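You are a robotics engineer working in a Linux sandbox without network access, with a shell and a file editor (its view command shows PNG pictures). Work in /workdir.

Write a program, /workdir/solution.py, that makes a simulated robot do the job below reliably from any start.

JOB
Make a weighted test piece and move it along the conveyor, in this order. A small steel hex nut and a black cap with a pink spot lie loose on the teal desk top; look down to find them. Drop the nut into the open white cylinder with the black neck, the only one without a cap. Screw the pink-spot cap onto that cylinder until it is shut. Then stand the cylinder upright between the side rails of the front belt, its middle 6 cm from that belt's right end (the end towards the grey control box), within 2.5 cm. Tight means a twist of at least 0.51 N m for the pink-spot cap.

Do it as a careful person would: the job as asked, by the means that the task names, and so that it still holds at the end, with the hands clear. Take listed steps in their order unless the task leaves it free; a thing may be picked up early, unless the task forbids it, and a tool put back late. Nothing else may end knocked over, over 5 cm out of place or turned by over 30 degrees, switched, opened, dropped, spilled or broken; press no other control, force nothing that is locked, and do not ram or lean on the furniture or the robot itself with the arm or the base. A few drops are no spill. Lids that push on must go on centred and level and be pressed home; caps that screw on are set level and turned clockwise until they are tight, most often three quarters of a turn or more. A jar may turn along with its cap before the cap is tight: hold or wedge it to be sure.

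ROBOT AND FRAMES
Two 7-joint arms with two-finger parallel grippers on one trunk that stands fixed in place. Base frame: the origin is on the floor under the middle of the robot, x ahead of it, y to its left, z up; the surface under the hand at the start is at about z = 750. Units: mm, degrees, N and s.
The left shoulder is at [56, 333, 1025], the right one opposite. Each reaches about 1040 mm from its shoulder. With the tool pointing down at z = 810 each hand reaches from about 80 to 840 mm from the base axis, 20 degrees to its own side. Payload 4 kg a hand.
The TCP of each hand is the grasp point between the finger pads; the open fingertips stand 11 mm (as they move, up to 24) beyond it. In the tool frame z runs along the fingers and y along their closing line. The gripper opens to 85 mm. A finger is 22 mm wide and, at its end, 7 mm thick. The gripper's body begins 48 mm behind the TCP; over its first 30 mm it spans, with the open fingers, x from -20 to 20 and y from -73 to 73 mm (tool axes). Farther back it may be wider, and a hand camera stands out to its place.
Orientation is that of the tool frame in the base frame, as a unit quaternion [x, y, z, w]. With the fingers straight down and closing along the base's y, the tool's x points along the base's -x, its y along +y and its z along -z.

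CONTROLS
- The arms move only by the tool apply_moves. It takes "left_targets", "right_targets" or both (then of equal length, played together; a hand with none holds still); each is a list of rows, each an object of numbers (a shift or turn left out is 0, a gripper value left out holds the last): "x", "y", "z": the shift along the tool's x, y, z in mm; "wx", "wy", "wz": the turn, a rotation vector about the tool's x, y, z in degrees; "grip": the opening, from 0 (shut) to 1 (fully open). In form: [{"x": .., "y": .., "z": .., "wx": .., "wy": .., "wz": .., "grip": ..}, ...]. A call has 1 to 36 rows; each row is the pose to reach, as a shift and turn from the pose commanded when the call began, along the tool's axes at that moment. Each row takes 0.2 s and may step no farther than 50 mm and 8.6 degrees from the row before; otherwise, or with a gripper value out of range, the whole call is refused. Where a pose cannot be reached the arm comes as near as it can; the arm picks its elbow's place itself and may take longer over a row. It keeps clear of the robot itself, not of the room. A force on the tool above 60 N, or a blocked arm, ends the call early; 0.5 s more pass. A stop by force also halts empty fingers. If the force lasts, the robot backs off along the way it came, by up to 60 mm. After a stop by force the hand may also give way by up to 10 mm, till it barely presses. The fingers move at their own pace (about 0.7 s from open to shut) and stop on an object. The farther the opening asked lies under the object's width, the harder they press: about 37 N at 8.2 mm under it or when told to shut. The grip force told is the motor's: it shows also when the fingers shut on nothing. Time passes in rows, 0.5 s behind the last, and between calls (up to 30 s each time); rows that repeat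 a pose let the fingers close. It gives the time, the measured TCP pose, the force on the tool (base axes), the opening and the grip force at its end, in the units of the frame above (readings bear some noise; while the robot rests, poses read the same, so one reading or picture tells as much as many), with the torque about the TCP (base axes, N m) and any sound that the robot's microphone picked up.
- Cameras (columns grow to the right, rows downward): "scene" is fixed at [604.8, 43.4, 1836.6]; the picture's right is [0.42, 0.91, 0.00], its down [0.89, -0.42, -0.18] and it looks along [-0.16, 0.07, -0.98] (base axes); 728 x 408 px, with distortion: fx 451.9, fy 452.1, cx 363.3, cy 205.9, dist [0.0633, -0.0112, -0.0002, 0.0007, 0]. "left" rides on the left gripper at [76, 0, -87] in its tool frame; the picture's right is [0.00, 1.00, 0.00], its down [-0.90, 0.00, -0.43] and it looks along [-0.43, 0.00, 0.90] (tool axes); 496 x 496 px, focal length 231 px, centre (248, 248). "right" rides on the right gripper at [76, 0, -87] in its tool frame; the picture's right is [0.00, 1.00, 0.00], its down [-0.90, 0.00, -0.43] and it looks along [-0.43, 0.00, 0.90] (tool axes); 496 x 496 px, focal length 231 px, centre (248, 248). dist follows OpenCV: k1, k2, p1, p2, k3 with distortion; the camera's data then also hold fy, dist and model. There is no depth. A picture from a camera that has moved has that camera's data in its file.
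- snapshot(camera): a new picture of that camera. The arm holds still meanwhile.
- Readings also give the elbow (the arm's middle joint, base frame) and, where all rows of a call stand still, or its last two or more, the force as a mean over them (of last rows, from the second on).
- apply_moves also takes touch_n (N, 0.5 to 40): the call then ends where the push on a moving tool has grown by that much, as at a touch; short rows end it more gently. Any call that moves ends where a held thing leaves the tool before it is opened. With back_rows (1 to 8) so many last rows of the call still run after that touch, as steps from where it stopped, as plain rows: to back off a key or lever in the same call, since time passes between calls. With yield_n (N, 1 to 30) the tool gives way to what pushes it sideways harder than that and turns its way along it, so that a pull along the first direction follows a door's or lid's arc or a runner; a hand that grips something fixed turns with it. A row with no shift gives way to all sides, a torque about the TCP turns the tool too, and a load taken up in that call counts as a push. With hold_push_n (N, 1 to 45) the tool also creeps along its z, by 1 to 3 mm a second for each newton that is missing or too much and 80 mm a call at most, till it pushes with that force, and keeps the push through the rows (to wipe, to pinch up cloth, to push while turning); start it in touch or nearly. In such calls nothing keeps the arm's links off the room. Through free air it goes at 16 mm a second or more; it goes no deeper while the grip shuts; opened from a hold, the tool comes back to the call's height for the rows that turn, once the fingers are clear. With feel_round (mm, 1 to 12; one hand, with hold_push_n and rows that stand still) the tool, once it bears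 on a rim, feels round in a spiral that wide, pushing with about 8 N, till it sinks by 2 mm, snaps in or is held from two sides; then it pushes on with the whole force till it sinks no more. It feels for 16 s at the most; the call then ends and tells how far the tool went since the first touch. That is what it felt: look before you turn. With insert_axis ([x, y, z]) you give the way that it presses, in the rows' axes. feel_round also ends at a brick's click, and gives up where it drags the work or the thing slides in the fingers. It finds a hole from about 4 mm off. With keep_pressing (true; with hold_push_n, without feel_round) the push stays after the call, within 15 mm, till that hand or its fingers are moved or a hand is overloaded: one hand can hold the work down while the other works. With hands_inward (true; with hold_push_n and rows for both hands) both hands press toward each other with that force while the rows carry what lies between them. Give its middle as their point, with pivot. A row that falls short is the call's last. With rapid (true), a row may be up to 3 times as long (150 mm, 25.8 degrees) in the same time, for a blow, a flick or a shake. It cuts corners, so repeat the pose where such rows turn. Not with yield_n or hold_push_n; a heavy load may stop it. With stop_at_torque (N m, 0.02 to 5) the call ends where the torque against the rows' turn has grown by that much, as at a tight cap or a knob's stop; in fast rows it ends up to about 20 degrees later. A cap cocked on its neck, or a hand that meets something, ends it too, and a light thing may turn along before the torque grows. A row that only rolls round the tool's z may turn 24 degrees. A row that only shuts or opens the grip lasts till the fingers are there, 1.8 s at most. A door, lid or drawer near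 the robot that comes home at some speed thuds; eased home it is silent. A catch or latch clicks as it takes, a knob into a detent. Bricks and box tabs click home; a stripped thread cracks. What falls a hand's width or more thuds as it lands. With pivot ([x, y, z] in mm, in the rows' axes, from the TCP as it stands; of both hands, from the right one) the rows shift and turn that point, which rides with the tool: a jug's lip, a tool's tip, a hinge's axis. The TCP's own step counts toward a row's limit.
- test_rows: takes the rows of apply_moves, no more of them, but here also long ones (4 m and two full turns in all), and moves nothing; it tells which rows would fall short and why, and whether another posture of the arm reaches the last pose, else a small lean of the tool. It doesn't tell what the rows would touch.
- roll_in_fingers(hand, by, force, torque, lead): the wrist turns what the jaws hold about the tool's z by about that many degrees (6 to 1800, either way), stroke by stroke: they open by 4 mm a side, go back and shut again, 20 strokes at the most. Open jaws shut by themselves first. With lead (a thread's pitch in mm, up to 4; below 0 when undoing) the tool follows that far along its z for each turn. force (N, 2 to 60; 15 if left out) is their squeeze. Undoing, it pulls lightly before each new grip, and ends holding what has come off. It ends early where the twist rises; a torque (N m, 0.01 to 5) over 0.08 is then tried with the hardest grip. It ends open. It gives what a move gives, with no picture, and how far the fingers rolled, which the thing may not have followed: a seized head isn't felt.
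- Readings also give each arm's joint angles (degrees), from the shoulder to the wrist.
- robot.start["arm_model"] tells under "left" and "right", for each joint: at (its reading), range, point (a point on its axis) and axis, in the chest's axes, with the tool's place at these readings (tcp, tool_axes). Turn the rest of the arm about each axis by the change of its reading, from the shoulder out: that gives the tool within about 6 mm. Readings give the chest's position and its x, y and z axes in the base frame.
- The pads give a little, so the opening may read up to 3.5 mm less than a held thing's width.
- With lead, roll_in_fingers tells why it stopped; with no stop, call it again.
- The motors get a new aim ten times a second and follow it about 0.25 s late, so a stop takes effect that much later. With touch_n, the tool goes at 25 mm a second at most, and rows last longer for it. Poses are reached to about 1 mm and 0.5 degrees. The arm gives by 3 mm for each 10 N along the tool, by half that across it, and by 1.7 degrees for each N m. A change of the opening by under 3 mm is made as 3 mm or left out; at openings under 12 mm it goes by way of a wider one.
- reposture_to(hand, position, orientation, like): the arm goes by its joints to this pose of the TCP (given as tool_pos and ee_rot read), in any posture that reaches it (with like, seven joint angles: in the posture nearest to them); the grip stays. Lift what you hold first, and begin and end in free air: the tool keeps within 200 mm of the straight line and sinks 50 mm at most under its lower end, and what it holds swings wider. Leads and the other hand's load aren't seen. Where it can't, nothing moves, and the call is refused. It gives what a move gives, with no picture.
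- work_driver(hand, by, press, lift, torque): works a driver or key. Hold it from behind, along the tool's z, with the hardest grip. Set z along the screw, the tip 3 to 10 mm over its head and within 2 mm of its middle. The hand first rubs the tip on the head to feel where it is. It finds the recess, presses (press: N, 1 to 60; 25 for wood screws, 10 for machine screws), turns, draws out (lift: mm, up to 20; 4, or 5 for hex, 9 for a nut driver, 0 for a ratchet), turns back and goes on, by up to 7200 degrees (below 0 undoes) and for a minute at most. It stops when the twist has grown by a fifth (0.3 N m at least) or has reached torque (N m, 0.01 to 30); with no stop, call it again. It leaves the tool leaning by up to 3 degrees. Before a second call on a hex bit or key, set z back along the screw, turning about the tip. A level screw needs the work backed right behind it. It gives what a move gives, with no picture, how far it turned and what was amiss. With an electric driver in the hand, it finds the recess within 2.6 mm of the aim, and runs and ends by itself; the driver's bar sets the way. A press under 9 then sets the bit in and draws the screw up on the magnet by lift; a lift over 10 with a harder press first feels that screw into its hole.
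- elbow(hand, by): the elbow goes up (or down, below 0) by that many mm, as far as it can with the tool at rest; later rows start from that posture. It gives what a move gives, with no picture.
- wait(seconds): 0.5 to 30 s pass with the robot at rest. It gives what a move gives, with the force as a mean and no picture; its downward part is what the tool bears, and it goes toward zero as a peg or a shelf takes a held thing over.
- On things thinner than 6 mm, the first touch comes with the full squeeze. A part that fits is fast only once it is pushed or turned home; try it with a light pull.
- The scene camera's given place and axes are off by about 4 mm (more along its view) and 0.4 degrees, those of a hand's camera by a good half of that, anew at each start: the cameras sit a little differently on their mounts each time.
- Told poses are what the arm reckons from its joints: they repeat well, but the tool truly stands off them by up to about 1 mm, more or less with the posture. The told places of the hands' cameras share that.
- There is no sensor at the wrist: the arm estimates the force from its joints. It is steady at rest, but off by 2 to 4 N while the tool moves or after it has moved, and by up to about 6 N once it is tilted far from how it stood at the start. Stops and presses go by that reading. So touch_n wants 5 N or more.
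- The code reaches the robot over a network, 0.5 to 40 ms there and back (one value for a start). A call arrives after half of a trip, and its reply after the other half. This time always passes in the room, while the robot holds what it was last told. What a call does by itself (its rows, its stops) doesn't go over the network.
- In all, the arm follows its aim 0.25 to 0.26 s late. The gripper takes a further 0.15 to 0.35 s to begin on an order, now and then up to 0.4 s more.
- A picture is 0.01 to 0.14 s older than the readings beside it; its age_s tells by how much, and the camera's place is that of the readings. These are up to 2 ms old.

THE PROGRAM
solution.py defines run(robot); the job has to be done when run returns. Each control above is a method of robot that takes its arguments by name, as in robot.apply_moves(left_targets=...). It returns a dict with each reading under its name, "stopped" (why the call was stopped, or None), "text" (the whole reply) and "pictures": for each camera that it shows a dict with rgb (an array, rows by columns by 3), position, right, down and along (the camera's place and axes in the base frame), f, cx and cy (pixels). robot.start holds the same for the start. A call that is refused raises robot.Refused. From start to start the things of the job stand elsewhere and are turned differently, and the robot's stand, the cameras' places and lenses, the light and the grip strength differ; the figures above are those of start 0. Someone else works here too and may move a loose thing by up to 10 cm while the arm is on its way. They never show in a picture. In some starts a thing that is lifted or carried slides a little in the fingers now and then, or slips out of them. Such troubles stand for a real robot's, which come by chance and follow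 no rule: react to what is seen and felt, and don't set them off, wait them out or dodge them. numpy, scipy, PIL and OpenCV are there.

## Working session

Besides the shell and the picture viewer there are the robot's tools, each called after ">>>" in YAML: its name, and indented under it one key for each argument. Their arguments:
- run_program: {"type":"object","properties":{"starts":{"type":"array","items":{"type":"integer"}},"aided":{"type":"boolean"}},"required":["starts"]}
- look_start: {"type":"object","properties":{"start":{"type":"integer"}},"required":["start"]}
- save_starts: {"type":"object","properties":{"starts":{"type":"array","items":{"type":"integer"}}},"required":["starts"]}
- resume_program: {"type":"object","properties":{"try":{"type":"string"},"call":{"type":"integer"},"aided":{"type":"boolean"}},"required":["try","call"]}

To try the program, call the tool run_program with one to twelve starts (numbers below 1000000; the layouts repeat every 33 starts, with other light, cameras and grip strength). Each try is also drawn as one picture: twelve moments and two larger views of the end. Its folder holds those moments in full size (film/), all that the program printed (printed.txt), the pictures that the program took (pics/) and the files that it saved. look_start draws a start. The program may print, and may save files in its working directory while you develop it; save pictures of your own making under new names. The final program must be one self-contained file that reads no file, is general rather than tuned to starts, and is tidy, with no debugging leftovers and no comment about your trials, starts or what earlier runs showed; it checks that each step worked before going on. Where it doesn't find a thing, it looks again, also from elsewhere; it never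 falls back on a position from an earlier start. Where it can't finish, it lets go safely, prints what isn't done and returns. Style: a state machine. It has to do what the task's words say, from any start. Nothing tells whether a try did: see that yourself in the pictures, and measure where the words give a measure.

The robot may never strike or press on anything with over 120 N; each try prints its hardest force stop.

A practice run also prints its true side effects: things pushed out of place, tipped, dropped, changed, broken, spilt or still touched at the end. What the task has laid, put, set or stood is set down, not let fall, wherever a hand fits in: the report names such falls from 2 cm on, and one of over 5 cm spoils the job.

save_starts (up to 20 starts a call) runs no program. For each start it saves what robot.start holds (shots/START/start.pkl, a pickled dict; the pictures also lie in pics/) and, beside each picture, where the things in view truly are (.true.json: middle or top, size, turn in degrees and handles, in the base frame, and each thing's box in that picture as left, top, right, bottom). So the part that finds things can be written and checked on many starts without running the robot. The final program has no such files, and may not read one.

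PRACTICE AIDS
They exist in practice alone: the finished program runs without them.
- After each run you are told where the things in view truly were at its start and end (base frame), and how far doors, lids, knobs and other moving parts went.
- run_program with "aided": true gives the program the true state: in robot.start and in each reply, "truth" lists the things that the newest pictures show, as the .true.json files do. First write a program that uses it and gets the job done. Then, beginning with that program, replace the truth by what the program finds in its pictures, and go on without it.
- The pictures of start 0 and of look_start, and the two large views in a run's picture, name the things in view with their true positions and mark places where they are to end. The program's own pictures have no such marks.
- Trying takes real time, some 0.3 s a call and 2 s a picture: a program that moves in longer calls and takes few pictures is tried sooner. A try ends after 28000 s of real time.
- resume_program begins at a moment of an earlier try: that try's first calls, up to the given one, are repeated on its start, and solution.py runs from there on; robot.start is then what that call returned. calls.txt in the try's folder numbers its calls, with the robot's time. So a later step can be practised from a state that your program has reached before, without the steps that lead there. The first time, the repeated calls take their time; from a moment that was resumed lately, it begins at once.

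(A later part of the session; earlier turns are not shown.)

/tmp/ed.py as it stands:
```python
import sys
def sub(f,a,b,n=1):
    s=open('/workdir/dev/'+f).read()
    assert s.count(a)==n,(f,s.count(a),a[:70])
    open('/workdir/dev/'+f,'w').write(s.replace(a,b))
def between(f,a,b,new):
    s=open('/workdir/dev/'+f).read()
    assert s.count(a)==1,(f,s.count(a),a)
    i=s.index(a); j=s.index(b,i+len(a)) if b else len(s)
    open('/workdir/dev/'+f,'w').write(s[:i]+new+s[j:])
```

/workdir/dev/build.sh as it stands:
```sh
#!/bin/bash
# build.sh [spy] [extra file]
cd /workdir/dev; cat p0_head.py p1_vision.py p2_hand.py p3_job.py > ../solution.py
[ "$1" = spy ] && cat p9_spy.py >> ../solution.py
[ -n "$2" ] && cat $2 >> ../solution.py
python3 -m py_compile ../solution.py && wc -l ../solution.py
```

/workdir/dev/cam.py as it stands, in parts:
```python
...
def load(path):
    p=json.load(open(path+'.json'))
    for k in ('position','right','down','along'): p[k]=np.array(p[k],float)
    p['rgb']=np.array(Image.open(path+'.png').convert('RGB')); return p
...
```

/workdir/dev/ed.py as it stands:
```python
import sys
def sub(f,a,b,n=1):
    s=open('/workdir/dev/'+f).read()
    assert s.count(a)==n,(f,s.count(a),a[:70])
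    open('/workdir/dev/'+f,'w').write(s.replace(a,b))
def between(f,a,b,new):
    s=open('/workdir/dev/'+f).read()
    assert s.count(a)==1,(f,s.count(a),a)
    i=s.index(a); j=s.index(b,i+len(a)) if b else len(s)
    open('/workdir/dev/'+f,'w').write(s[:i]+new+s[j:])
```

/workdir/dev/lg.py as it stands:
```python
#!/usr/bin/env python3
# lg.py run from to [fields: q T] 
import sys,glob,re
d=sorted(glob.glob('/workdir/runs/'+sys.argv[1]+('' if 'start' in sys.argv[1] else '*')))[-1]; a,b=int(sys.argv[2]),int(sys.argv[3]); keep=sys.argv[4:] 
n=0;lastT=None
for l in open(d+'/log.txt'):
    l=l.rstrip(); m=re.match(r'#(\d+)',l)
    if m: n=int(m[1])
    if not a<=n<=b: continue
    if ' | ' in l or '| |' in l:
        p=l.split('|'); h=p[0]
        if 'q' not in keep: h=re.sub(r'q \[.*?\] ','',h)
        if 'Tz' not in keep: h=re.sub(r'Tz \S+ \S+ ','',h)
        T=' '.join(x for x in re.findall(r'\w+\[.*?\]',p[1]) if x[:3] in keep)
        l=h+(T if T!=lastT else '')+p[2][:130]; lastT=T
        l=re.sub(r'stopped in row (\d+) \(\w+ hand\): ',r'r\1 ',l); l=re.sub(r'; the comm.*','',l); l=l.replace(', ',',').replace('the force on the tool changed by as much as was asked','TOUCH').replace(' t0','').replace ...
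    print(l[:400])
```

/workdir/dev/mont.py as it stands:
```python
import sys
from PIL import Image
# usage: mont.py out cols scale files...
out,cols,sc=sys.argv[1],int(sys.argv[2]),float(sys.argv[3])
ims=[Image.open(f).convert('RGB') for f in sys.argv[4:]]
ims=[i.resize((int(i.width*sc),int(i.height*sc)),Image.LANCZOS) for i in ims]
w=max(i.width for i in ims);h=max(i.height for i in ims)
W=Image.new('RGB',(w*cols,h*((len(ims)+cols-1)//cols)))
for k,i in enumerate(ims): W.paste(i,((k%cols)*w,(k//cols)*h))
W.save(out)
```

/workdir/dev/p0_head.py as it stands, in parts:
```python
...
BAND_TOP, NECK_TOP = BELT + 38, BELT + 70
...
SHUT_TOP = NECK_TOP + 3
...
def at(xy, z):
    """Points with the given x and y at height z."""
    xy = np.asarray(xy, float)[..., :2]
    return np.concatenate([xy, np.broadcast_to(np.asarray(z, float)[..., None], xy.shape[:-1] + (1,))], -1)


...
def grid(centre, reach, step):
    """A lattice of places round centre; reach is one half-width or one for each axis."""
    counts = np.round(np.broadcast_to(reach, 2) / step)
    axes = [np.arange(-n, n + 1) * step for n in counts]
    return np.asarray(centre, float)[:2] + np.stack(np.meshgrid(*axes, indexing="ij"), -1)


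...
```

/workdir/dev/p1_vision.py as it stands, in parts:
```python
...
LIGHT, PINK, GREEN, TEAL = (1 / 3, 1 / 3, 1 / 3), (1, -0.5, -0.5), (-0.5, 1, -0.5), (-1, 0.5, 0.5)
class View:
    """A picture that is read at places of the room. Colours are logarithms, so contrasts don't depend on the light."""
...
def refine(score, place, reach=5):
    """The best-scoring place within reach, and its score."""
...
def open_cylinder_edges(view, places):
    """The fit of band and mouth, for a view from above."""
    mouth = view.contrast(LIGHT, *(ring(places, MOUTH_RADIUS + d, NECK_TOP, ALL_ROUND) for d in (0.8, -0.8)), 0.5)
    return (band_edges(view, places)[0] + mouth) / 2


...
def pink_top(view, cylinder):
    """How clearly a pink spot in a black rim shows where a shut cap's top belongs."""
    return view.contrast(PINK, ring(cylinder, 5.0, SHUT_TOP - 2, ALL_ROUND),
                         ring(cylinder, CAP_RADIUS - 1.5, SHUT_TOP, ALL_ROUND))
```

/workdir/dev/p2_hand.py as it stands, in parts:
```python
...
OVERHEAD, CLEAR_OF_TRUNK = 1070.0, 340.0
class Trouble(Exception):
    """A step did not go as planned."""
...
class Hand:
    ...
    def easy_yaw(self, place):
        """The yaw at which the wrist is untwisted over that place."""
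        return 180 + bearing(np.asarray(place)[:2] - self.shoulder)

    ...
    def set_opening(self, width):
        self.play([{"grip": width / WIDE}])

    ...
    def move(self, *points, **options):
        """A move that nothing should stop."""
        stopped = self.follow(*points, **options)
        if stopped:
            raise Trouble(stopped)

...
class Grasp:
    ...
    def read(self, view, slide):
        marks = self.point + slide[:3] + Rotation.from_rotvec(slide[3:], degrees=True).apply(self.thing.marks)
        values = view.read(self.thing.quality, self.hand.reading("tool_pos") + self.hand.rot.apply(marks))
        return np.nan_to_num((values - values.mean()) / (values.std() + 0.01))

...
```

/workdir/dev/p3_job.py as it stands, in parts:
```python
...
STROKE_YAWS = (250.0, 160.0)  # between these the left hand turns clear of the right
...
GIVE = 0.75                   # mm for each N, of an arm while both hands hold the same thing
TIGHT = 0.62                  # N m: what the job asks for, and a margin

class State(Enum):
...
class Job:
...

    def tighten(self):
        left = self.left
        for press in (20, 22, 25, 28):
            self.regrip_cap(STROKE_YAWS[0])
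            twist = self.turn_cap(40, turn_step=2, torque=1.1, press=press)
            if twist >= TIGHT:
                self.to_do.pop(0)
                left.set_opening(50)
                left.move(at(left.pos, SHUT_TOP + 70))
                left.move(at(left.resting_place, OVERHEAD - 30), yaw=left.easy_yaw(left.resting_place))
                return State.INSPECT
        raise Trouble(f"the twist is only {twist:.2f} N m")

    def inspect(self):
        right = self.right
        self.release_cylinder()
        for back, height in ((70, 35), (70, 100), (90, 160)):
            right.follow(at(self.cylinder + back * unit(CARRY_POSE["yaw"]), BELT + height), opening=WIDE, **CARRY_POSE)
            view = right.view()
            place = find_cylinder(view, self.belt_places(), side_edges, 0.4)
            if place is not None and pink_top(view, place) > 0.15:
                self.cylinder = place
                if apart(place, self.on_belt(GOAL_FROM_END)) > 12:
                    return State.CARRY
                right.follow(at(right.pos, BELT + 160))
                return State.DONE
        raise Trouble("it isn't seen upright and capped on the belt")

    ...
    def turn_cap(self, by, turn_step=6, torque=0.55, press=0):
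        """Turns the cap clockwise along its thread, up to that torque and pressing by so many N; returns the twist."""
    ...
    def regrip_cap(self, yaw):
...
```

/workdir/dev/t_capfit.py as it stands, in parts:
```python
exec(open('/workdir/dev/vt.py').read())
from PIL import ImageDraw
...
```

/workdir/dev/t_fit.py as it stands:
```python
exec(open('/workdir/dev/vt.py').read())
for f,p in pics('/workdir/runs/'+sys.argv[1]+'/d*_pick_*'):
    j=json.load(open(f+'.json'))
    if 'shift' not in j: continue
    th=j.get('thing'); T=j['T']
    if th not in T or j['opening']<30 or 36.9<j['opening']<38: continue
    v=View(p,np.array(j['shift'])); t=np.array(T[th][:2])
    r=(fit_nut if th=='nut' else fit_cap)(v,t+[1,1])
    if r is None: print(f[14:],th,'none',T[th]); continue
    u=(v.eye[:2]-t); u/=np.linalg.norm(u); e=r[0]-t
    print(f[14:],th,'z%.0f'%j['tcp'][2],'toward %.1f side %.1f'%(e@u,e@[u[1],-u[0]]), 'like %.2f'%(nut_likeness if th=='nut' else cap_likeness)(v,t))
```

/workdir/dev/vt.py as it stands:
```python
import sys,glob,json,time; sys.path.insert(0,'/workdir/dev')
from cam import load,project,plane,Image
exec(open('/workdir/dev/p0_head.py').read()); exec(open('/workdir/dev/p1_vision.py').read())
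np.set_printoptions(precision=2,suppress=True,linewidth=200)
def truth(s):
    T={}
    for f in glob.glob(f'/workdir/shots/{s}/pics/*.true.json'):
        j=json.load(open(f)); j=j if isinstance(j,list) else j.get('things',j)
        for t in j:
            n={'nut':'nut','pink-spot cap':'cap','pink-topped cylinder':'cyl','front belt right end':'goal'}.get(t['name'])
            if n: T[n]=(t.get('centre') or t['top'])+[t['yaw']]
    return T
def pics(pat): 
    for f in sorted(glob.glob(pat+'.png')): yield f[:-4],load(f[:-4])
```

>>> run_program:
  starts: [4,6,8,10]
  aided: true

```text
start 4: the program ran to its end; ended at 265 s after 155 calls; force stops 0; side effects: none; picture: runs/019_start4/film.png
truly, at the start (base frame, mm): nut middle [382.0, -247.0, 754.0], turned 92.0 degrees; pink-topped cylinder middle [600.0, 289.0, 864.0], turned -90.0 degrees; front belt right end top [598.0, -130.0, 829.0], turned -90.0 degrees; front drive wheel middle [590.0, -166.0, 801.0], turned to 0.0 degrees (shut 0.0, open 360.0); pink-spot cap middle [420.0, -70.0, 756.0], turned -90.0 degrees; sensor lead middle [584.0, -178.0, 759.0]; speed table note middle [519.0, -271.0, 751.0], its own corners [[466.0, -221.0, 750.0], [466.0, -321.0, 750.0], [571.0, -321.0, 750.0], [571.0, -221.0, 750.0]], 100% lying open; front belt selector middle [496.0, -372.0, 802.0], turned to 0.0 degrees (shut -45.0, open 45.0); front idler wheel middle [591.0, 309.0, 801.0], turned to 0.0 degrees (shut 0.0, open 360.0); control lead middle [679.0, -187.0, 788.0]; power switch middle [559.0, -360.0, 796.0], turned to 11.0 degrees (shut -11.0, open 11.0); pin note middle [611.0, -261.0, 750.0], its own corners [[587.0, -220.0, 750.0], [606.0, -308.0, 750.0], [636.0, -301.0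, 750.0], [617.0, -213.0, 750.0]], 100% lying open; rear belt selector middle [496.0, -438.0, 802.0], turned to 0.0 degrees (shut -45.0, open 45.0)
truly, at the end (base frame, mm): nut middle [595.0, -131.0, 837.0], turned 131.0 degrees; pink-topped cylinder middle [600.0, -126.0, 864.0], turned -114.0 degrees; front belt right end top [598.0, -130.0, 829.0], turned -90.0 degrees; pink-spot cap middle [600.0, -126.0, 896.0], turned 65.0 degrees; front drive wheel middle [590.0, -166.0, 801.0], turned to 0.0 degrees (shut 0.0, open 360.0); sensor lead middle [584.0, -178.0, 759.0]; control lead middle [679.0, -187.0, 788.0]; speed table note middle [519.0, -271.0, 751.0], its own corners [[466.0, -221.0, 750.0], [466.0, -321.0, 750.0], [571.0, -321.0, 750.0], [571.0, -221.0, 750.0]], 100% lying open; pin note middle [611.0, -261.0, 750.0], its own corners [[587.0, -220.0, 750.0], [606.0, -308.0, 750.0], [636.0, -301.0, 750.0], [617.0, -213.0, 750.0]], 100% lying open; front belt selector middle [496.0, -372.0, 802.0], turned to 0.0 degrees (shut -45.0, open 45.0); wiring list middle [757.0, -256.0, 750.0], turned -87.0 degrees; front idler wheel middle [591.0, 309.0, 801.0], turned to 0.0 degrees (shut 0.0, open 360.0); rear drive wheel middle [843.0, -154.0, 801.0], turned to 0.0 degrees (shut 0.0, open 360.0); jog button middle [559.0, -485.0, 794.0], slid to -0.0 (shut 0.0, open 3.0); mains cord middle [675.0, -428.0, 757.0]; black laptop middle [753.0, -428.0, 760.0], turned -80.0 degrees
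truly, parts that move: front drive wheel turns from 0 (shut) to 360 (open) degrees: 0 at the start, 0 to 0 on the way, 0 at the end; front belt selector turns from -45 (shut) to 45 (open) degrees: 0 at the start, 0 to 0 on the way, 0 at the end; front idler wheel turns from 0 (shut) to 360 (open) degrees: 0 at the start, 0 to 0 on the way, 0 at the end; power switch turns from -11 (shut) to 11 (open) degrees: 11 at the start, 11 to 11 on the way, 11 at the end; rear belt selector turns from -45 (shut) to 45 (open) degrees: 0 at the start, 0 to 0 on the way, 0 at the end; jog button slides from 0 (shut) to 3 (open) mm: -0 at the start, -0 to -0 on the way, -0 at the end; rear drive wheel turns from 0 (shut) to 360 (open) degrees: 0 at the start, 0 to 0 on the way, 0 at the end; speed dial turns from 0 (shut) to 180 (open) degrees: 90 at the start, 90 to 90 on the way, 90 at the end
Trouble while bringing to the cylinder: stopped in row 13 (left hand): the held thing left the tool; the commanded pose is now the measured one.
Trouble while aiming at the neck: the cap has slid in the fingers.
The test piece is made and stands at the belt's right end.

start 6: the program ran to its end; ended at 222 s after 123 calls; force stops 0; side effects: none; picture: runs/019_start6/film.png
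truly, at the start (base frame, mm): nut middle [446.0, -112.0, 754.0], turned 92.0 degrees; pink-topped cylinder middle [600.0, 289.0, 864.0], turned -90.0 degrees; front belt right end top [598.0, -130.0, 829.0], turned -90.0 degrees; front idler wheel middle [591.0, 309.0, 801.0], turned to 0.0 degrees (shut 0.0, open 360.0); pink-spot cap middle [420.0, -70.0, 756.0], turned -90.0 degrees; front drive wheel middle [590.0, -166.0, 801.0], turned to 0.0 degrees (shut 0.0, open 360.0)
truly, at the end (base frame, mm): nut middle [599.0, -127.0, 837.0], turned 125.0 degrees; pink-topped cylinder middle [597.0, -127.0, 864.0], turned -113.0 degrees; front belt right end top [598.0, -130.0, 829.0], turned -90.0 degrees; pink-spot cap middle [597.0, -127.0, 896.0], turned 54.0 degrees; front drive wheel middle [590.0, -166.0, 801.0], turned to 0.0 degrees (shut 0.0, open 360.0); sensor lead middle [584.0, -178.0, 759.0]; control lead middle [679.0, -187.0, 788.0]; speed table note middle [519.0, -271.0, 751.0], its own corners [[466.0, -221.0, 750.0], [466.0, -321.0, 750.0], [571.0, -321.0, 750.0], [571.0, -221.0, 750.0]], 100% lying open; power switch middle [559.0, -360.0, 796.0], turned to 11.0 degrees (shut -11.0, open 11.0); pin note middle [611.0, -261.0, 750.0], its own corners [[587.0, -220.0, 750.0], [606.0, -308.0, 750.0], [636.0, -301.0, 750.0], [617.0, -213.0, 750.0]], 100% lying open; front belt selector middle [496.0, -372.0, 802.0], turned to 0.0 degrees (shut -45.0, open 45.0); rear belt selector middle [496.0, -438.0, 802.0], turned to 0.0 degrees (shut -45.0, open 45.0); front idler wheel middle [591.0, 309.0, 801.0], turned to 0.0 degrees (shut 0.0, open 360.0); wiring list middle [757.0, -256.0, 750.0], turned -87.0 degrees; rear drive wheel middle [843.0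, -154.0, 801.0], turned to 0.0 degrees (shut 0.0, open 360.0); jog button middle [559.0, -485.0, 794.0], slid to -0.0 (shut 0.0, open 3.0)
truly, parts that move: front idler wheel turns from 0 (shut) to 360 (open) degrees: 0 at the start, 0 to 0 on the way, 0 at the end; front drive wheel turns from 0 (shut) to 360 (open) degrees: 0 at the start, 0 to 0 on the way, 0 at the end; power switch turns from -11 (shut) to 11 (open) degrees: 11 at the start, 11 to 11 on the way, 11 at the end; front belt selector turns from -45 (shut) to 45 (open) degrees: 0 at the start, 0 to 0 on the way, 0 at the end; rear belt selector turns from -45 (shut) to 45 (open) degrees: 0 at the start, 0 to 0 on the way, 0 at the end; jog button slides from 0 (shut) to 3 (open) mm: -0 at the start, -0 to -0 on the way, -0 at the end; rear drive wheel turns from 0 (shut) to 360 (open) degrees: 0 at the start, 0 to 0 on the way, 0 at the end; mode dial turns from 0 (shut) to 60 (open) degrees: 0 at the start, 0 to 0 on the way, 0 at the end
The test piece is made and stands at the belt's right end.

start 8: the program ran to its end; ended at 245 s after 138 calls; force stops 0; side effects: none; picture: runs/019_start8/film.png
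truly, at the start (base frame, mm): nut middle [397.0, -319.0, 754.0], turned 42.0 degrees; pink-topped cylinder middle [600.0, 289.0, 864.0], turned -90.0 degrees; front belt right end top [598.0, -130.0, 829.0], turned -90.0 degrees; front drive wheel middle [590.0, -166.0, 801.0], turned to 0.0 degrees (shut 0.0, open 360.0); pink-spot cap middle [420.0, -70.0, 756.0], turned -90.0 degrees; sensor lead middle [584.0, -178.0, 759.0]; speed table note middle [519.0, -271.0, 751.0], its own corners [[466.0, -221.0, 750.0], [466.0, -321.0, 750.0], [571.0, -321.0, 750.0], [571.0, -221.0, 750.0]], 100% lying open; front belt selector middle [496.0, -372.0, 802.0], turned to 0.0 degrees (shut -45.0, open 45.0); control lead middle [679.0, -187.0, 788.0]; power switch middle [559.0, -360.0, 796.0], turned to 11.0 degrees (shut -11.0, open 11.0); pin note middle [611.0, -261.0, 750.0], its own corners [[587.0, -220.0, 750.0], [606.0, -308.0, 750.0], [636.0, -301.0, 750.0], [617.0, -213.0, 750.0]], 100% lying open; rear belt selector middle [496.0, -438.0, 802.0], turned to 0.0 degrees (shut -45.0, open 45.0)
truly, at the end (base frame, mm): nut middle [600.0, -129.0, 841.0], turned -170.0 degrees; pink-topped cylinder middle [600.0, -128.0, 864.0], turned -111.0 degrees; front belt right end top [598.0, -130.0, 829.0], turned -90.0 degrees; pink-spot cap middle [600.0, -128.0, 896.0], turned 57.0 degrees; front drive wheel middle [590.0, -166.0, 801.0], turned to 0.0 degrees (shut 0.0, open 360.0); sensor lead middle [584.0, -178.0, 759.0]; control lead middle [679.0, -187.0, 788.0]; speed table note middle [519.0, -271.0, 751.0], its own corners [[466.0, -221.0, 750.0], [466.0, -321.0, 750.0], [571.0, -321.0, 750.0], [571.0, -221.0, 750.0]], 100% lying open; pin note middle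 [611.0, -261.0, 750.0], its own corners [[587.0, -220.0, 750.0], [606.0, -308.0, 750.0], [636.0, -301.0, 750.0], [617.0, -213.0, 750.0]], 100% lying open; front idler wheel middle [591.0, 309.0, 801.0], turned to 0.0 degrees (shut 0.0, open 360.0); wiring list middle [757.0, -256.0, 750.0], turned -87.0 degrees; rear drive wheel middle [843.0, -154.0, 801.0], turned to 0.0 degrees (shut 0.0, open 360.0); mains cord middle [675.0, -428.0, 757.0]; speed dial middle [496.0, -504.0, 802.0], turned to 90.0 degrees (shut 0.0, open 180.0); reset button middle [559.0, -520.0, 794.0], slid to -0.0 (shut 0.0, open 3.0); black laptop middle [753.0, -428.0, 760.0], turned -80.0 degrees
truly, parts that move: front drive wheel turns from 0 (shut) to 360 (open) degrees: 0 at the start, 0 to 0 on the way, 0 at the end; front belt selector turns from -45 (shut) to 45 (open) degrees: 0 at the start, 0 to 0 on the way, 0 at the end; power switch turns from -11 (shut) to 11 (open) degrees: 11 at the start, 11 to 11 on the way, 11 at the end; rear belt selector turns from -45 (shut) to 45 (open) degrees: 0 at the start, 0 to 0 on the way, 0 at the end; jog button slides from 0 (shut) to 3 (open) mm: -0 at the start, -0 to -0 on the way, -0 at the end; laptop lid turns from 0 (shut) to 135 (open) degrees: 100.9 at the start, 100.9 to 100.9 on the way, 100.9 at the end; rear drive wheel turns from 0 (shut) to 360 (open) degrees: 0 at the start, 0 to 0 on the way, 0 at the end; speed dial turns from 0 (shut) to 180 (open) degrees: 90 at the start, 90 to 90 on the way, 90 at the end
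The test piece is made and stands at the belt's right end.

start 10: the program ran to its end; ended at 210 s after 115 calls; force stops 0; side effects: none; picture: runs/019_start10/film.png
truly, at the start (base frame, mm): nut middle [329.0, -294.0, 754.0], turned -30.0 degrees; pink-topped cylinder middle [650.0, 339.0, 864.0], turned -90.0 degrees; front belt right end top [648.0, -80.0, 829.0], turned -90.0 degrees
truly, at the end (base frame, mm): nut middle [645.0, -75.0, 837.0], turned 36.0 degrees; pink-topped cylinder middle [645.0, -79.0, 864.0], turned -115.0 degrees; pink-spot cap middle [645.0, -79.0, 896.0], turned 38.0 degrees; front drive wheel middle [640.0, -116.0, 801.0], turned to 0.0 degrees (shut 0.0, open 360.0); sensor lead middle [634.0, -128.0, 759.0]; control lead middle [729.0, -137.0, 788.0]; speed table note middle [569.0, -221.0, 751.0], its own corners [[516.0, -171.0, 750.0], [516.0, -271.0, 750.0], [621.0, -271.0, 750.0], [621.0, -171.0, 750.0]], 100% lying open; power switch middle [609.0, -310.0, 796.0], turned to 11.0 degrees (shut -11.0, open 11.0); pin note middle [661.0, -211.0, 750.0], its own corners [[637.0, -170.0, 750.0], [656.0, -258.0, 750.0], [686.0, -251.0, 750.0], [667.0, -163.0, 750.0]], 100% lying open; front belt selector middle [546.0, -322.0, 802.0], turned to 0.0 degrees (shut -45.0, open 45.0); rear belt selector middle [546.0, -388.0, 802.0], turned to 0.0 degrees (shut -45.0, open 45.0); wiring list middle [807.0, -206.0, 750.0], turned -87.0 degrees; front idler wheel middle [641.0, 359.0, 801.0], turned to 0.0 degrees (shut 0.0, open 360.0); rear drive wheel middle [893.0, -104.0, 801.0], turned to 0.0 degrees (shut 0.0, open 360.0); jog button middle [609.0, -435.0, 794.0], slid to -0.0 (shut 0.0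, open 3.0); mains cord middle [725.0, -378.0, 757.0]
truly, parts that move: front idler wheel turns from 0 (shut) to 360 (open) degrees: 0 at the start, 0 to 0 on the way, 0 at the end; front drive wheel turns from 0 (shut) to 360 (open) degrees: 0 at the start, 0 to 0 on the way, 0 at the end; power switch turns from -11 (shut) to 11 (open) degrees: 11 at the start, 11 to 11 on the way, 11 at the end; front belt selector turns from -45 (shut) to 45 (open) degrees: 0 at the start, 0 to 0 on the way, 0 at the end; rear drive wheel turns from 0 (shut) to 360 (open) degrees: 0 at the start, 0 to 0 on the way, 0 at the end; rear belt selector turns from -45 (shut) to 45 (open) degrees: 0 at the start, 0 to 0 on the way, 0 at the end; jog button slides from 0 (shut) to 3 (open) mm: -0 at the start, -0 to -0 on the way, -0 at the end; mode dial turns from 0 (shut) to 60 (open) degrees: 0 at the start, 0 to 0 on the way, 0 at the end
The test piece is made and stands at the belt's right end.
```

```bash
cd /workdir; dev/sum.py 019; python3 dev/t_fit.py '019*' | awk '{print $1,$2,$3,$5,$7,$9}' | grep z79; dev/lg.py 018_start9 62 95 Tz cap cyl | grep -E "cap\[|TAP" | cut -c1-150
```

```text
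== 019_start10
sight [647.14,-48.28] [649.7,338.01] ; slide [-0.38,0.0,-0.27,0.0,0.0,0.0] [-2.46,-0.01,2.01,0.0,-2.95,0.19] ; nut_glint 1.82 ; turn_cap -0.06 0.09 0.14 0.55 1.1 ; pink_top 0.25999999046325684 0.25
 drop [649.6, 338.7, 897.8] [650, 339, 902, 25, 1] [650, 339, 864, -90, 0] -> [647, 343, 837, 61, 0] [650, 339, 864, -90, 0]
 set [648.9, 337.5, 897.5] [651, 339, 905, -28, 1] [650, 339, 864, -90, 0] felt
  END [-0.9 -3.5 3.4] [ 1.8 -1.8 -0.0] [ 647.1 -138.2] 90.0 [646.5 -78.0] 294.3  REL 269 [648.0, -80.0, 829.0, -90.0, 0] [645.0, -79.0, 864.0, -115.0, 0]
== 019_start4
sight [596.78,-97.83] [598.28,289.14] ; slide [-0.6,0.0,-0.42,0.0,0.0,0.0] [-0.44,-1.2,5.9,0.0,-0.27,-2.97] [1.88,-0.35,-3.21,0.0,2.15,1.66] ; nut_glint 1.92 ; turn_cap -0.06 0.04 -0.01 0.55 1.1 ; pink_top 0.25 0.23000000417232513
 drop [598.3, 288.5, 899.0] [601, 290, 905, -155, 0] [600, 289, 864, -90, 0] -> [597, 286, 837, 154, 0] [600, 292, 864, -90, 0]
 set [599.1, 291.3, 899.3] [600, 292, 905, -1, 0] [599, 292, 864, -90, 0] felt
  END [ 1.1 -0.2 3.4] [-3.2 0.9 0.6] [ 596.7 -187.8] 90.0 [ 597.7 -127.6] 293.8  REL 270 [598.0, -130.0, 829.0, -90.0, 0] [600.0, -126.0, 864.0, -114.0, 0]
== 019_start6
sight [595.86,-98.12] [598.9,289.25] ; slide [0.25,0.0,0.17,0.0,0.0,0.0] [0.48,-0.87,-0.99,0.0,0.87,-0.08] ; nut_glint 1.42 ; turn_cap 0.02 0.22 0.14 0.55 0.56 0.72 ; pink_top 0.18000000715255737 0.1899999976158142
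 drop [599.3, 288.9, 898.2] [600, 289, 902, 145, 0] [600, 289, 864, -90, 0] -> [601, 289, 837, 147, 0] [600, 289, 864, -90, 0]
 set [599.8, 288.4, 892.8] [600, 288, 898, -20, 1] [600, 288, 864, -90, 1] 
  END [ 2.7 -2.5 0.8] [ 1.2 1.7 -3.3] [ 597.4 -188.1] 91.0 [ 595.3 -127.2] 329.8  REL 263 [598.0, -130.0, 829.0, -90.0, 0] [597.0, -127.0, 864.0, -113.0, 0]
== 019_start8
sight [596.34,-99.41] [598.56,289.83] ; slide [-0.13,0.0,-0.09,0.0,0.0,0.0] [-0.67,-0.61,-0.79,0.0,0.74,1.25] ; nut_glint 1.89 ; turn_cap 0.04 0.14 0.01 0.55 0.68 ; pink_top 0.23000000417232513 0.20000000298023224
 drop [598.7, 289.1, 898.4] [601, 289, 902, 145, 0] [599, 289, 864, -90, 0] -> [601, 288, 841, -150, 90] [599, 289, 864, -90, 0]
 set [599.0, 289.1, 899.8] [600, 288, 905, -20, 0] [599, 289, 864, -90, 0] felt
  END [ 1.5 -1.9 1.3] [-3.0 -1.7 -3.7 ] [ 597.9 -189.4] 91.0 [ 599.2 -129.5] 294.2  REL 262 [598.0, -130.0, 829.0, -90.0, 0] [600.0, -128.0, 864.0, -111.0, 0]
019_start10/d11_pick_left nut z793 -0.5 1.2 0.77
019_start10/d17_pick_left cap z793 0.3 1.8 0.62
019_start4/d11_pick_left nut z792 -1.2 1.6 0.79
019_start4/d15_pick_left nut z793 -1.8 0.1 0.66
019_start4/d21_pick_left cap z793 -1.6 0.9 0.60
019_start4/d26_pick_left cap z794 -1.6 0.4 0.39
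019_start6/d11_pick_left nut z793 -0.8 0.6 0.62
019_start6/d17_pick_left cap z794 -0.7 0.7 0.60
019_start8/d11_pick_right nut z793 -2.8 0.5 0.72
019_start8/d15_pick_left nut z792 -1.2 -0.5 0.76
019_start8/d21_pick_left cap z793 -0.4 0.4 0.70
#62 93.1 set_cap aL [602.5,289.4,898.4] y205 F [1,0,0] Tz 0.06 -0.02 o 37.2 35 cap[602,289,905,-20,1] cyl[601,289,864,-90,0]
#65 105.5 hold aR [548.9,263.5,843.5] y205 t84 F [-2,5,0] Tz 0.11 -0.28 o 85.3 0 cap[602,289,906,-20,1] cyl[601,289,864,-90,0]
#66 108.7 hold aR [602.4,288.7,829.0] y205 t84 F [-3,7,1] Tz 0.11 -0.76 o 85.3 0 cap[602,289,905,-21,1] cyl[601,289,864,-90,0]
#68 128.6 start_thread aL [603.2,290.2,891.0] y206 F [-1,-3,9] Tz 0.07 -0.53 o 37.2 35 cap[603,290,898,-20,0] cyl[603,290,864,-89,0]  {'the left tool 
#70 131.5 start_thread aL [602.2,290.4,890.5] y160 F [-4,-3,13] Tz 0.04 -0.58 o 37.2 35 cap[603,290,898,-66,0] cyl[603,290,864,-89,0]
#72 134.2 start_thread aL [601.5,291.0,893.6] y160 F [-1,-3,-2] Tz 0.02 -0.54 o 37.2 35 cap[602,290,901,-66,0] cyl[602,290,867,-89,0]
#73 135.5 start_thread aL [601.6,291.8,897.9] y160 F [0,-3,-7] Tz 0.05 -0.76 o 37.2 35 cap[602,291,905,-66,1] cyl[603,291,871,-89,1]
#74 138.4 start_thread aL [602.2,291.1,890.9] y159 F [1,-3,-1] Tz 0.2 -0.44 o 37.2 34 cap[603,290,898,-66,0] cyl[603,290,864,-89,0] r12 TOUCH
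#75 139.5 screw aL [602.5,293.5,891.0] y159 F [2,-1,0] Tz 0.22 -0.55 o 49.9 0 cap[603,289,898,-66,0] cyl[603,289,864,-89,0]
TAP release_cap -0.02
#76 142.6 screw aL [603.3,288.4,890.1] y250 F [0,-1,1] Tz 0.23 -0.55 o 49.9 0 cap[603,290,898,-66,0] cyl[603,290,864,-89,0]
#78 145.0 screw aL [602.3,290.4,890.3] y250 F [3,0,1] Tz 0.18 -0.52 o 37.2 35 cap[602,290,898,-66,0] cyl[602,290,864,-89,0]
#79 148.7 screw aL [602.6,290.2,889.6] y160 F [4,-1,3] Tz 0.06 -0.42 o 37.2 35 cap[602,290,897,-155,0] cyl[602,290,864,-89,0]
#80 149.9 screw aL [601.5,290.4,888.5] y160 F [0,1,-2] Tz 0.1 -0.56 o 49.9 0 cap[603,290,897,-155,0] cyl[603,290,864,-89,0]
TAP release_cap -0.04
#83 158.4 screw aL [602.9,290.1,890.2] y160 F [1,-1,4] Tz 0.03 -0.39 o 37.2 35 cap[603,290,896,114,0] cyl[603,290,864,-89,0]
TAP release_cap -0.09
#86 164.3 screw aL [602.6,289.7,890.6] y250 F [3,0,-1] Tz 0.03 -0.45 o 37.2 35 cap[602,290,896,114,0] cyl[602,290,864,-89,0]
#87 166.1 screw aL [602.6,289.1,890.2] y222 F [0,0,-1] Tz 0.05 -0.34 o 37.2 35 cap[603,289,896,87,0] cyl[603,289,864,-89,0] r6 the torque grew by the 
#88 167.2 screw aL [602.6,289.1,890.2] y223 F [0,1,-1] Tz 0.16 -0.37 o 49.9 0 cap[603,289,896,86,0] cyl[603,289,864,-90,0]
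TAP release_cap -0.11
#92 178.1 tighten aL [605.7,290.3,888.6] y211 F [1,0,20] Tz 0.93 -1.0 o 36.9 35 cap[605,290,896,57,0] cyl[605,290,864,-111,0]
#93 179.8 tighten aL [606.1,290.4,887.7] y211 F [2,0,-2] Tz 0.19 -0.35 o 49.9 0 cap[605,290,896,59,0] cyl[605,290,864,-110,0]
TAP release_cap 0.74
```

```bash
cd /workdir/runs; python3 ../dev/mont.py /tmp/m.png 3 0.9 019_start6/d*inspect*.png 019_start6/d*check_nut*.png; cd ..; dev/lg.py 019_start4 32 48 nut | cut -c1-170
```

```text
#32 53.7 pick aL [380.9,-246.6,753.1] y92 F [1,1,1] o 35.7 0 nut[382,-247,754,92,0]
#33 54.8 pick aL [380.9,-246.6,753.1] y92 F [1,1,1] o 16.0 42 
#34 SNAP d12_pick_left
#35 56.0 pick aL [380.6,-245.4,769.4] y92 F [0,-1,1] o 16.0 42 nut[382,-247,773,92,0]
#36 58.9 bring aL [416.4,126.8,772.0] y177 F [-1,2,2] o 0.0 34 nut[413,62,754,163,0] r13 the held thing left the tool
PRINT Trouble while bringing to the cylinder: stopped in row 13 (left hand): the held thing left the tool; the commanded pose is now the measured one.
#37 60.6 search aL [416.8,127.2,989.9] y177 F [0,-2,-1] o 0.0 34 
#38 62.5 search rL [416.6,126.7,1047.2] y150 F [0,-1,2] o 0.0 34 
#39 SNAP d13_search_left
#40 65.3 pick aL [412.8,64.1,809.5] y143 F [1,0,2] o 85.3 0 
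#41 SNAP d14_pick_left
#42 67.0 pick aL [412.1,63.0,800.4] y162 F [1,-1,4] o 35.9 0 
#43 68.1 pick aL [411.3,63.0,769.8] y162 F [1,1,1] o 35.9 0 
#44 SNAP d15_pick_left
#45 69.0 pick aL [410.6,62.0,763.8] y162 F [0,-1,2] o 35.9 0 
#46 71.2 pick aL [411.4,62.0,749.7] y162 F [1,2,3] o 35.9 0  r9 TOUCH
#47 71.9 pick aL [411.3,62.7,752.5] y162 F [0,0,-1] o 35.9 0 
#48 73.2 pick aL [411.3,62.5,752.5] y162 F [0,0,-1] o 16.0 42 nut[414,62,754,163,0]
```

View /tmp/m.png

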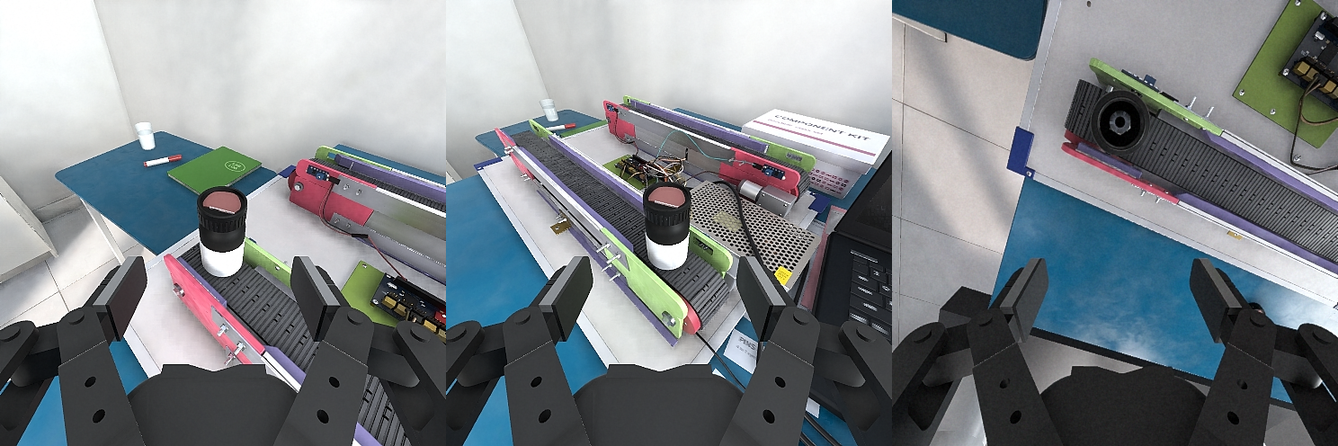

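```bash
cd /workdir; cat > /tmp/e3.py <<'E'
exec(open('/workdir/dev/ed.py').read())
between('p3_job.py','    def tighten(self)','    def inspect(self)','''    def tighten(self):
        left, twist = self.left, 0.0
        for press in (26, 31, 36):  # pressed on the belt, the cylinder turns along less easily
            self.regrip_cap(STROKE_YAWS[0])
            twist = max(twist, self.turn_cap(36, turn_step=2, torque=1.1, press=press))
            if twist >= FIRM:
                break
        if twist < TIGHT:
            raise Trouble(f"the twist is only {twist:.2f} N m")
        self.to_do.pop(0)
        left.set_opening(50)
        left.move(at(left.pos, SHUT_TOP + 70))
        left.move(at(left.resting_place, OVERHEAD - 30), yaw=left.easy_yaw(left.resting_place))
        return State.INSPECT

''')
between('p3_job.py','TIGHT = 0.62','\n','TIGHT, FIRM = 0.62, 0.8       # N m: the least twist that passes, with a margin, and the twist aimed at')
sub('p3_job.py','pink_top(view, place) > 0.15','pink_top(view, place) > 0.08')
E
python3 /tmp/e3.py && dev/build.sh spy
cat > /tmp/t.py <<'E'
exec(open('/workdir/dev/vt.py').read())
a=[];b=[]
for f,p in pics('/workdir/runs/01[5689]*/d*find_cyl*'):
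    j=json.load(open(f+'.json')); t=np.array(j['T']['cyl'][:2]); v=View(p)
    if j['tcp'][2]>1000: continue
    c,_=refine(lambda P:open_cylinder_edges(v,P),t,8)
    places=grid(c,9,.7).reshape(-1,2); l=v.read(LIGHT,at(places[np.linalg.norm(places-c,axis=1)<9],NECK_TOP))
    a.append(np.subtract(*np.percentile(l,[94,10]))); b.append(pink_top(v,c))
print(np.array(a)); print(np.array(b))
E
python3 /tmp/t.py
```

```text
992 ../solution.py
[0.4  0.49 0.28 0.82 0.92 0.95 0.58 0.45 0.41 0.76 0.62 0.69 0.6  0.6  0.51 0.75 0.54 0.64 0.52 0.55 0.57 0.65 0.71 0.61 0.57 0.51 0.51 0.58 0.7  0.88 0.42 0.49 0.93 0.94 0.47 0.72 0.72 0.8  0.59
 0.45 0.78 0.84 0.48]
[-0.06 -0.02 -0.08 -0.12 -0.03 -0.09 -0.09 -0.03 -0.11 -0.11 -0.04 -0.11 -0.1  -0.04 -0.11 -0.11 -0.05 -0.11 -0.05 -0.02 -0.09 -0.11 -0.04 -0.13 -0.09 -0.03 -0.11 -0.1  -0.09 -0.02 -0.05 -0.06 -0.11
 -0.04 -0.15 -0.01 -0.06 -0.   -0.07 -0.02 -0.08  0.   -0.08]
```

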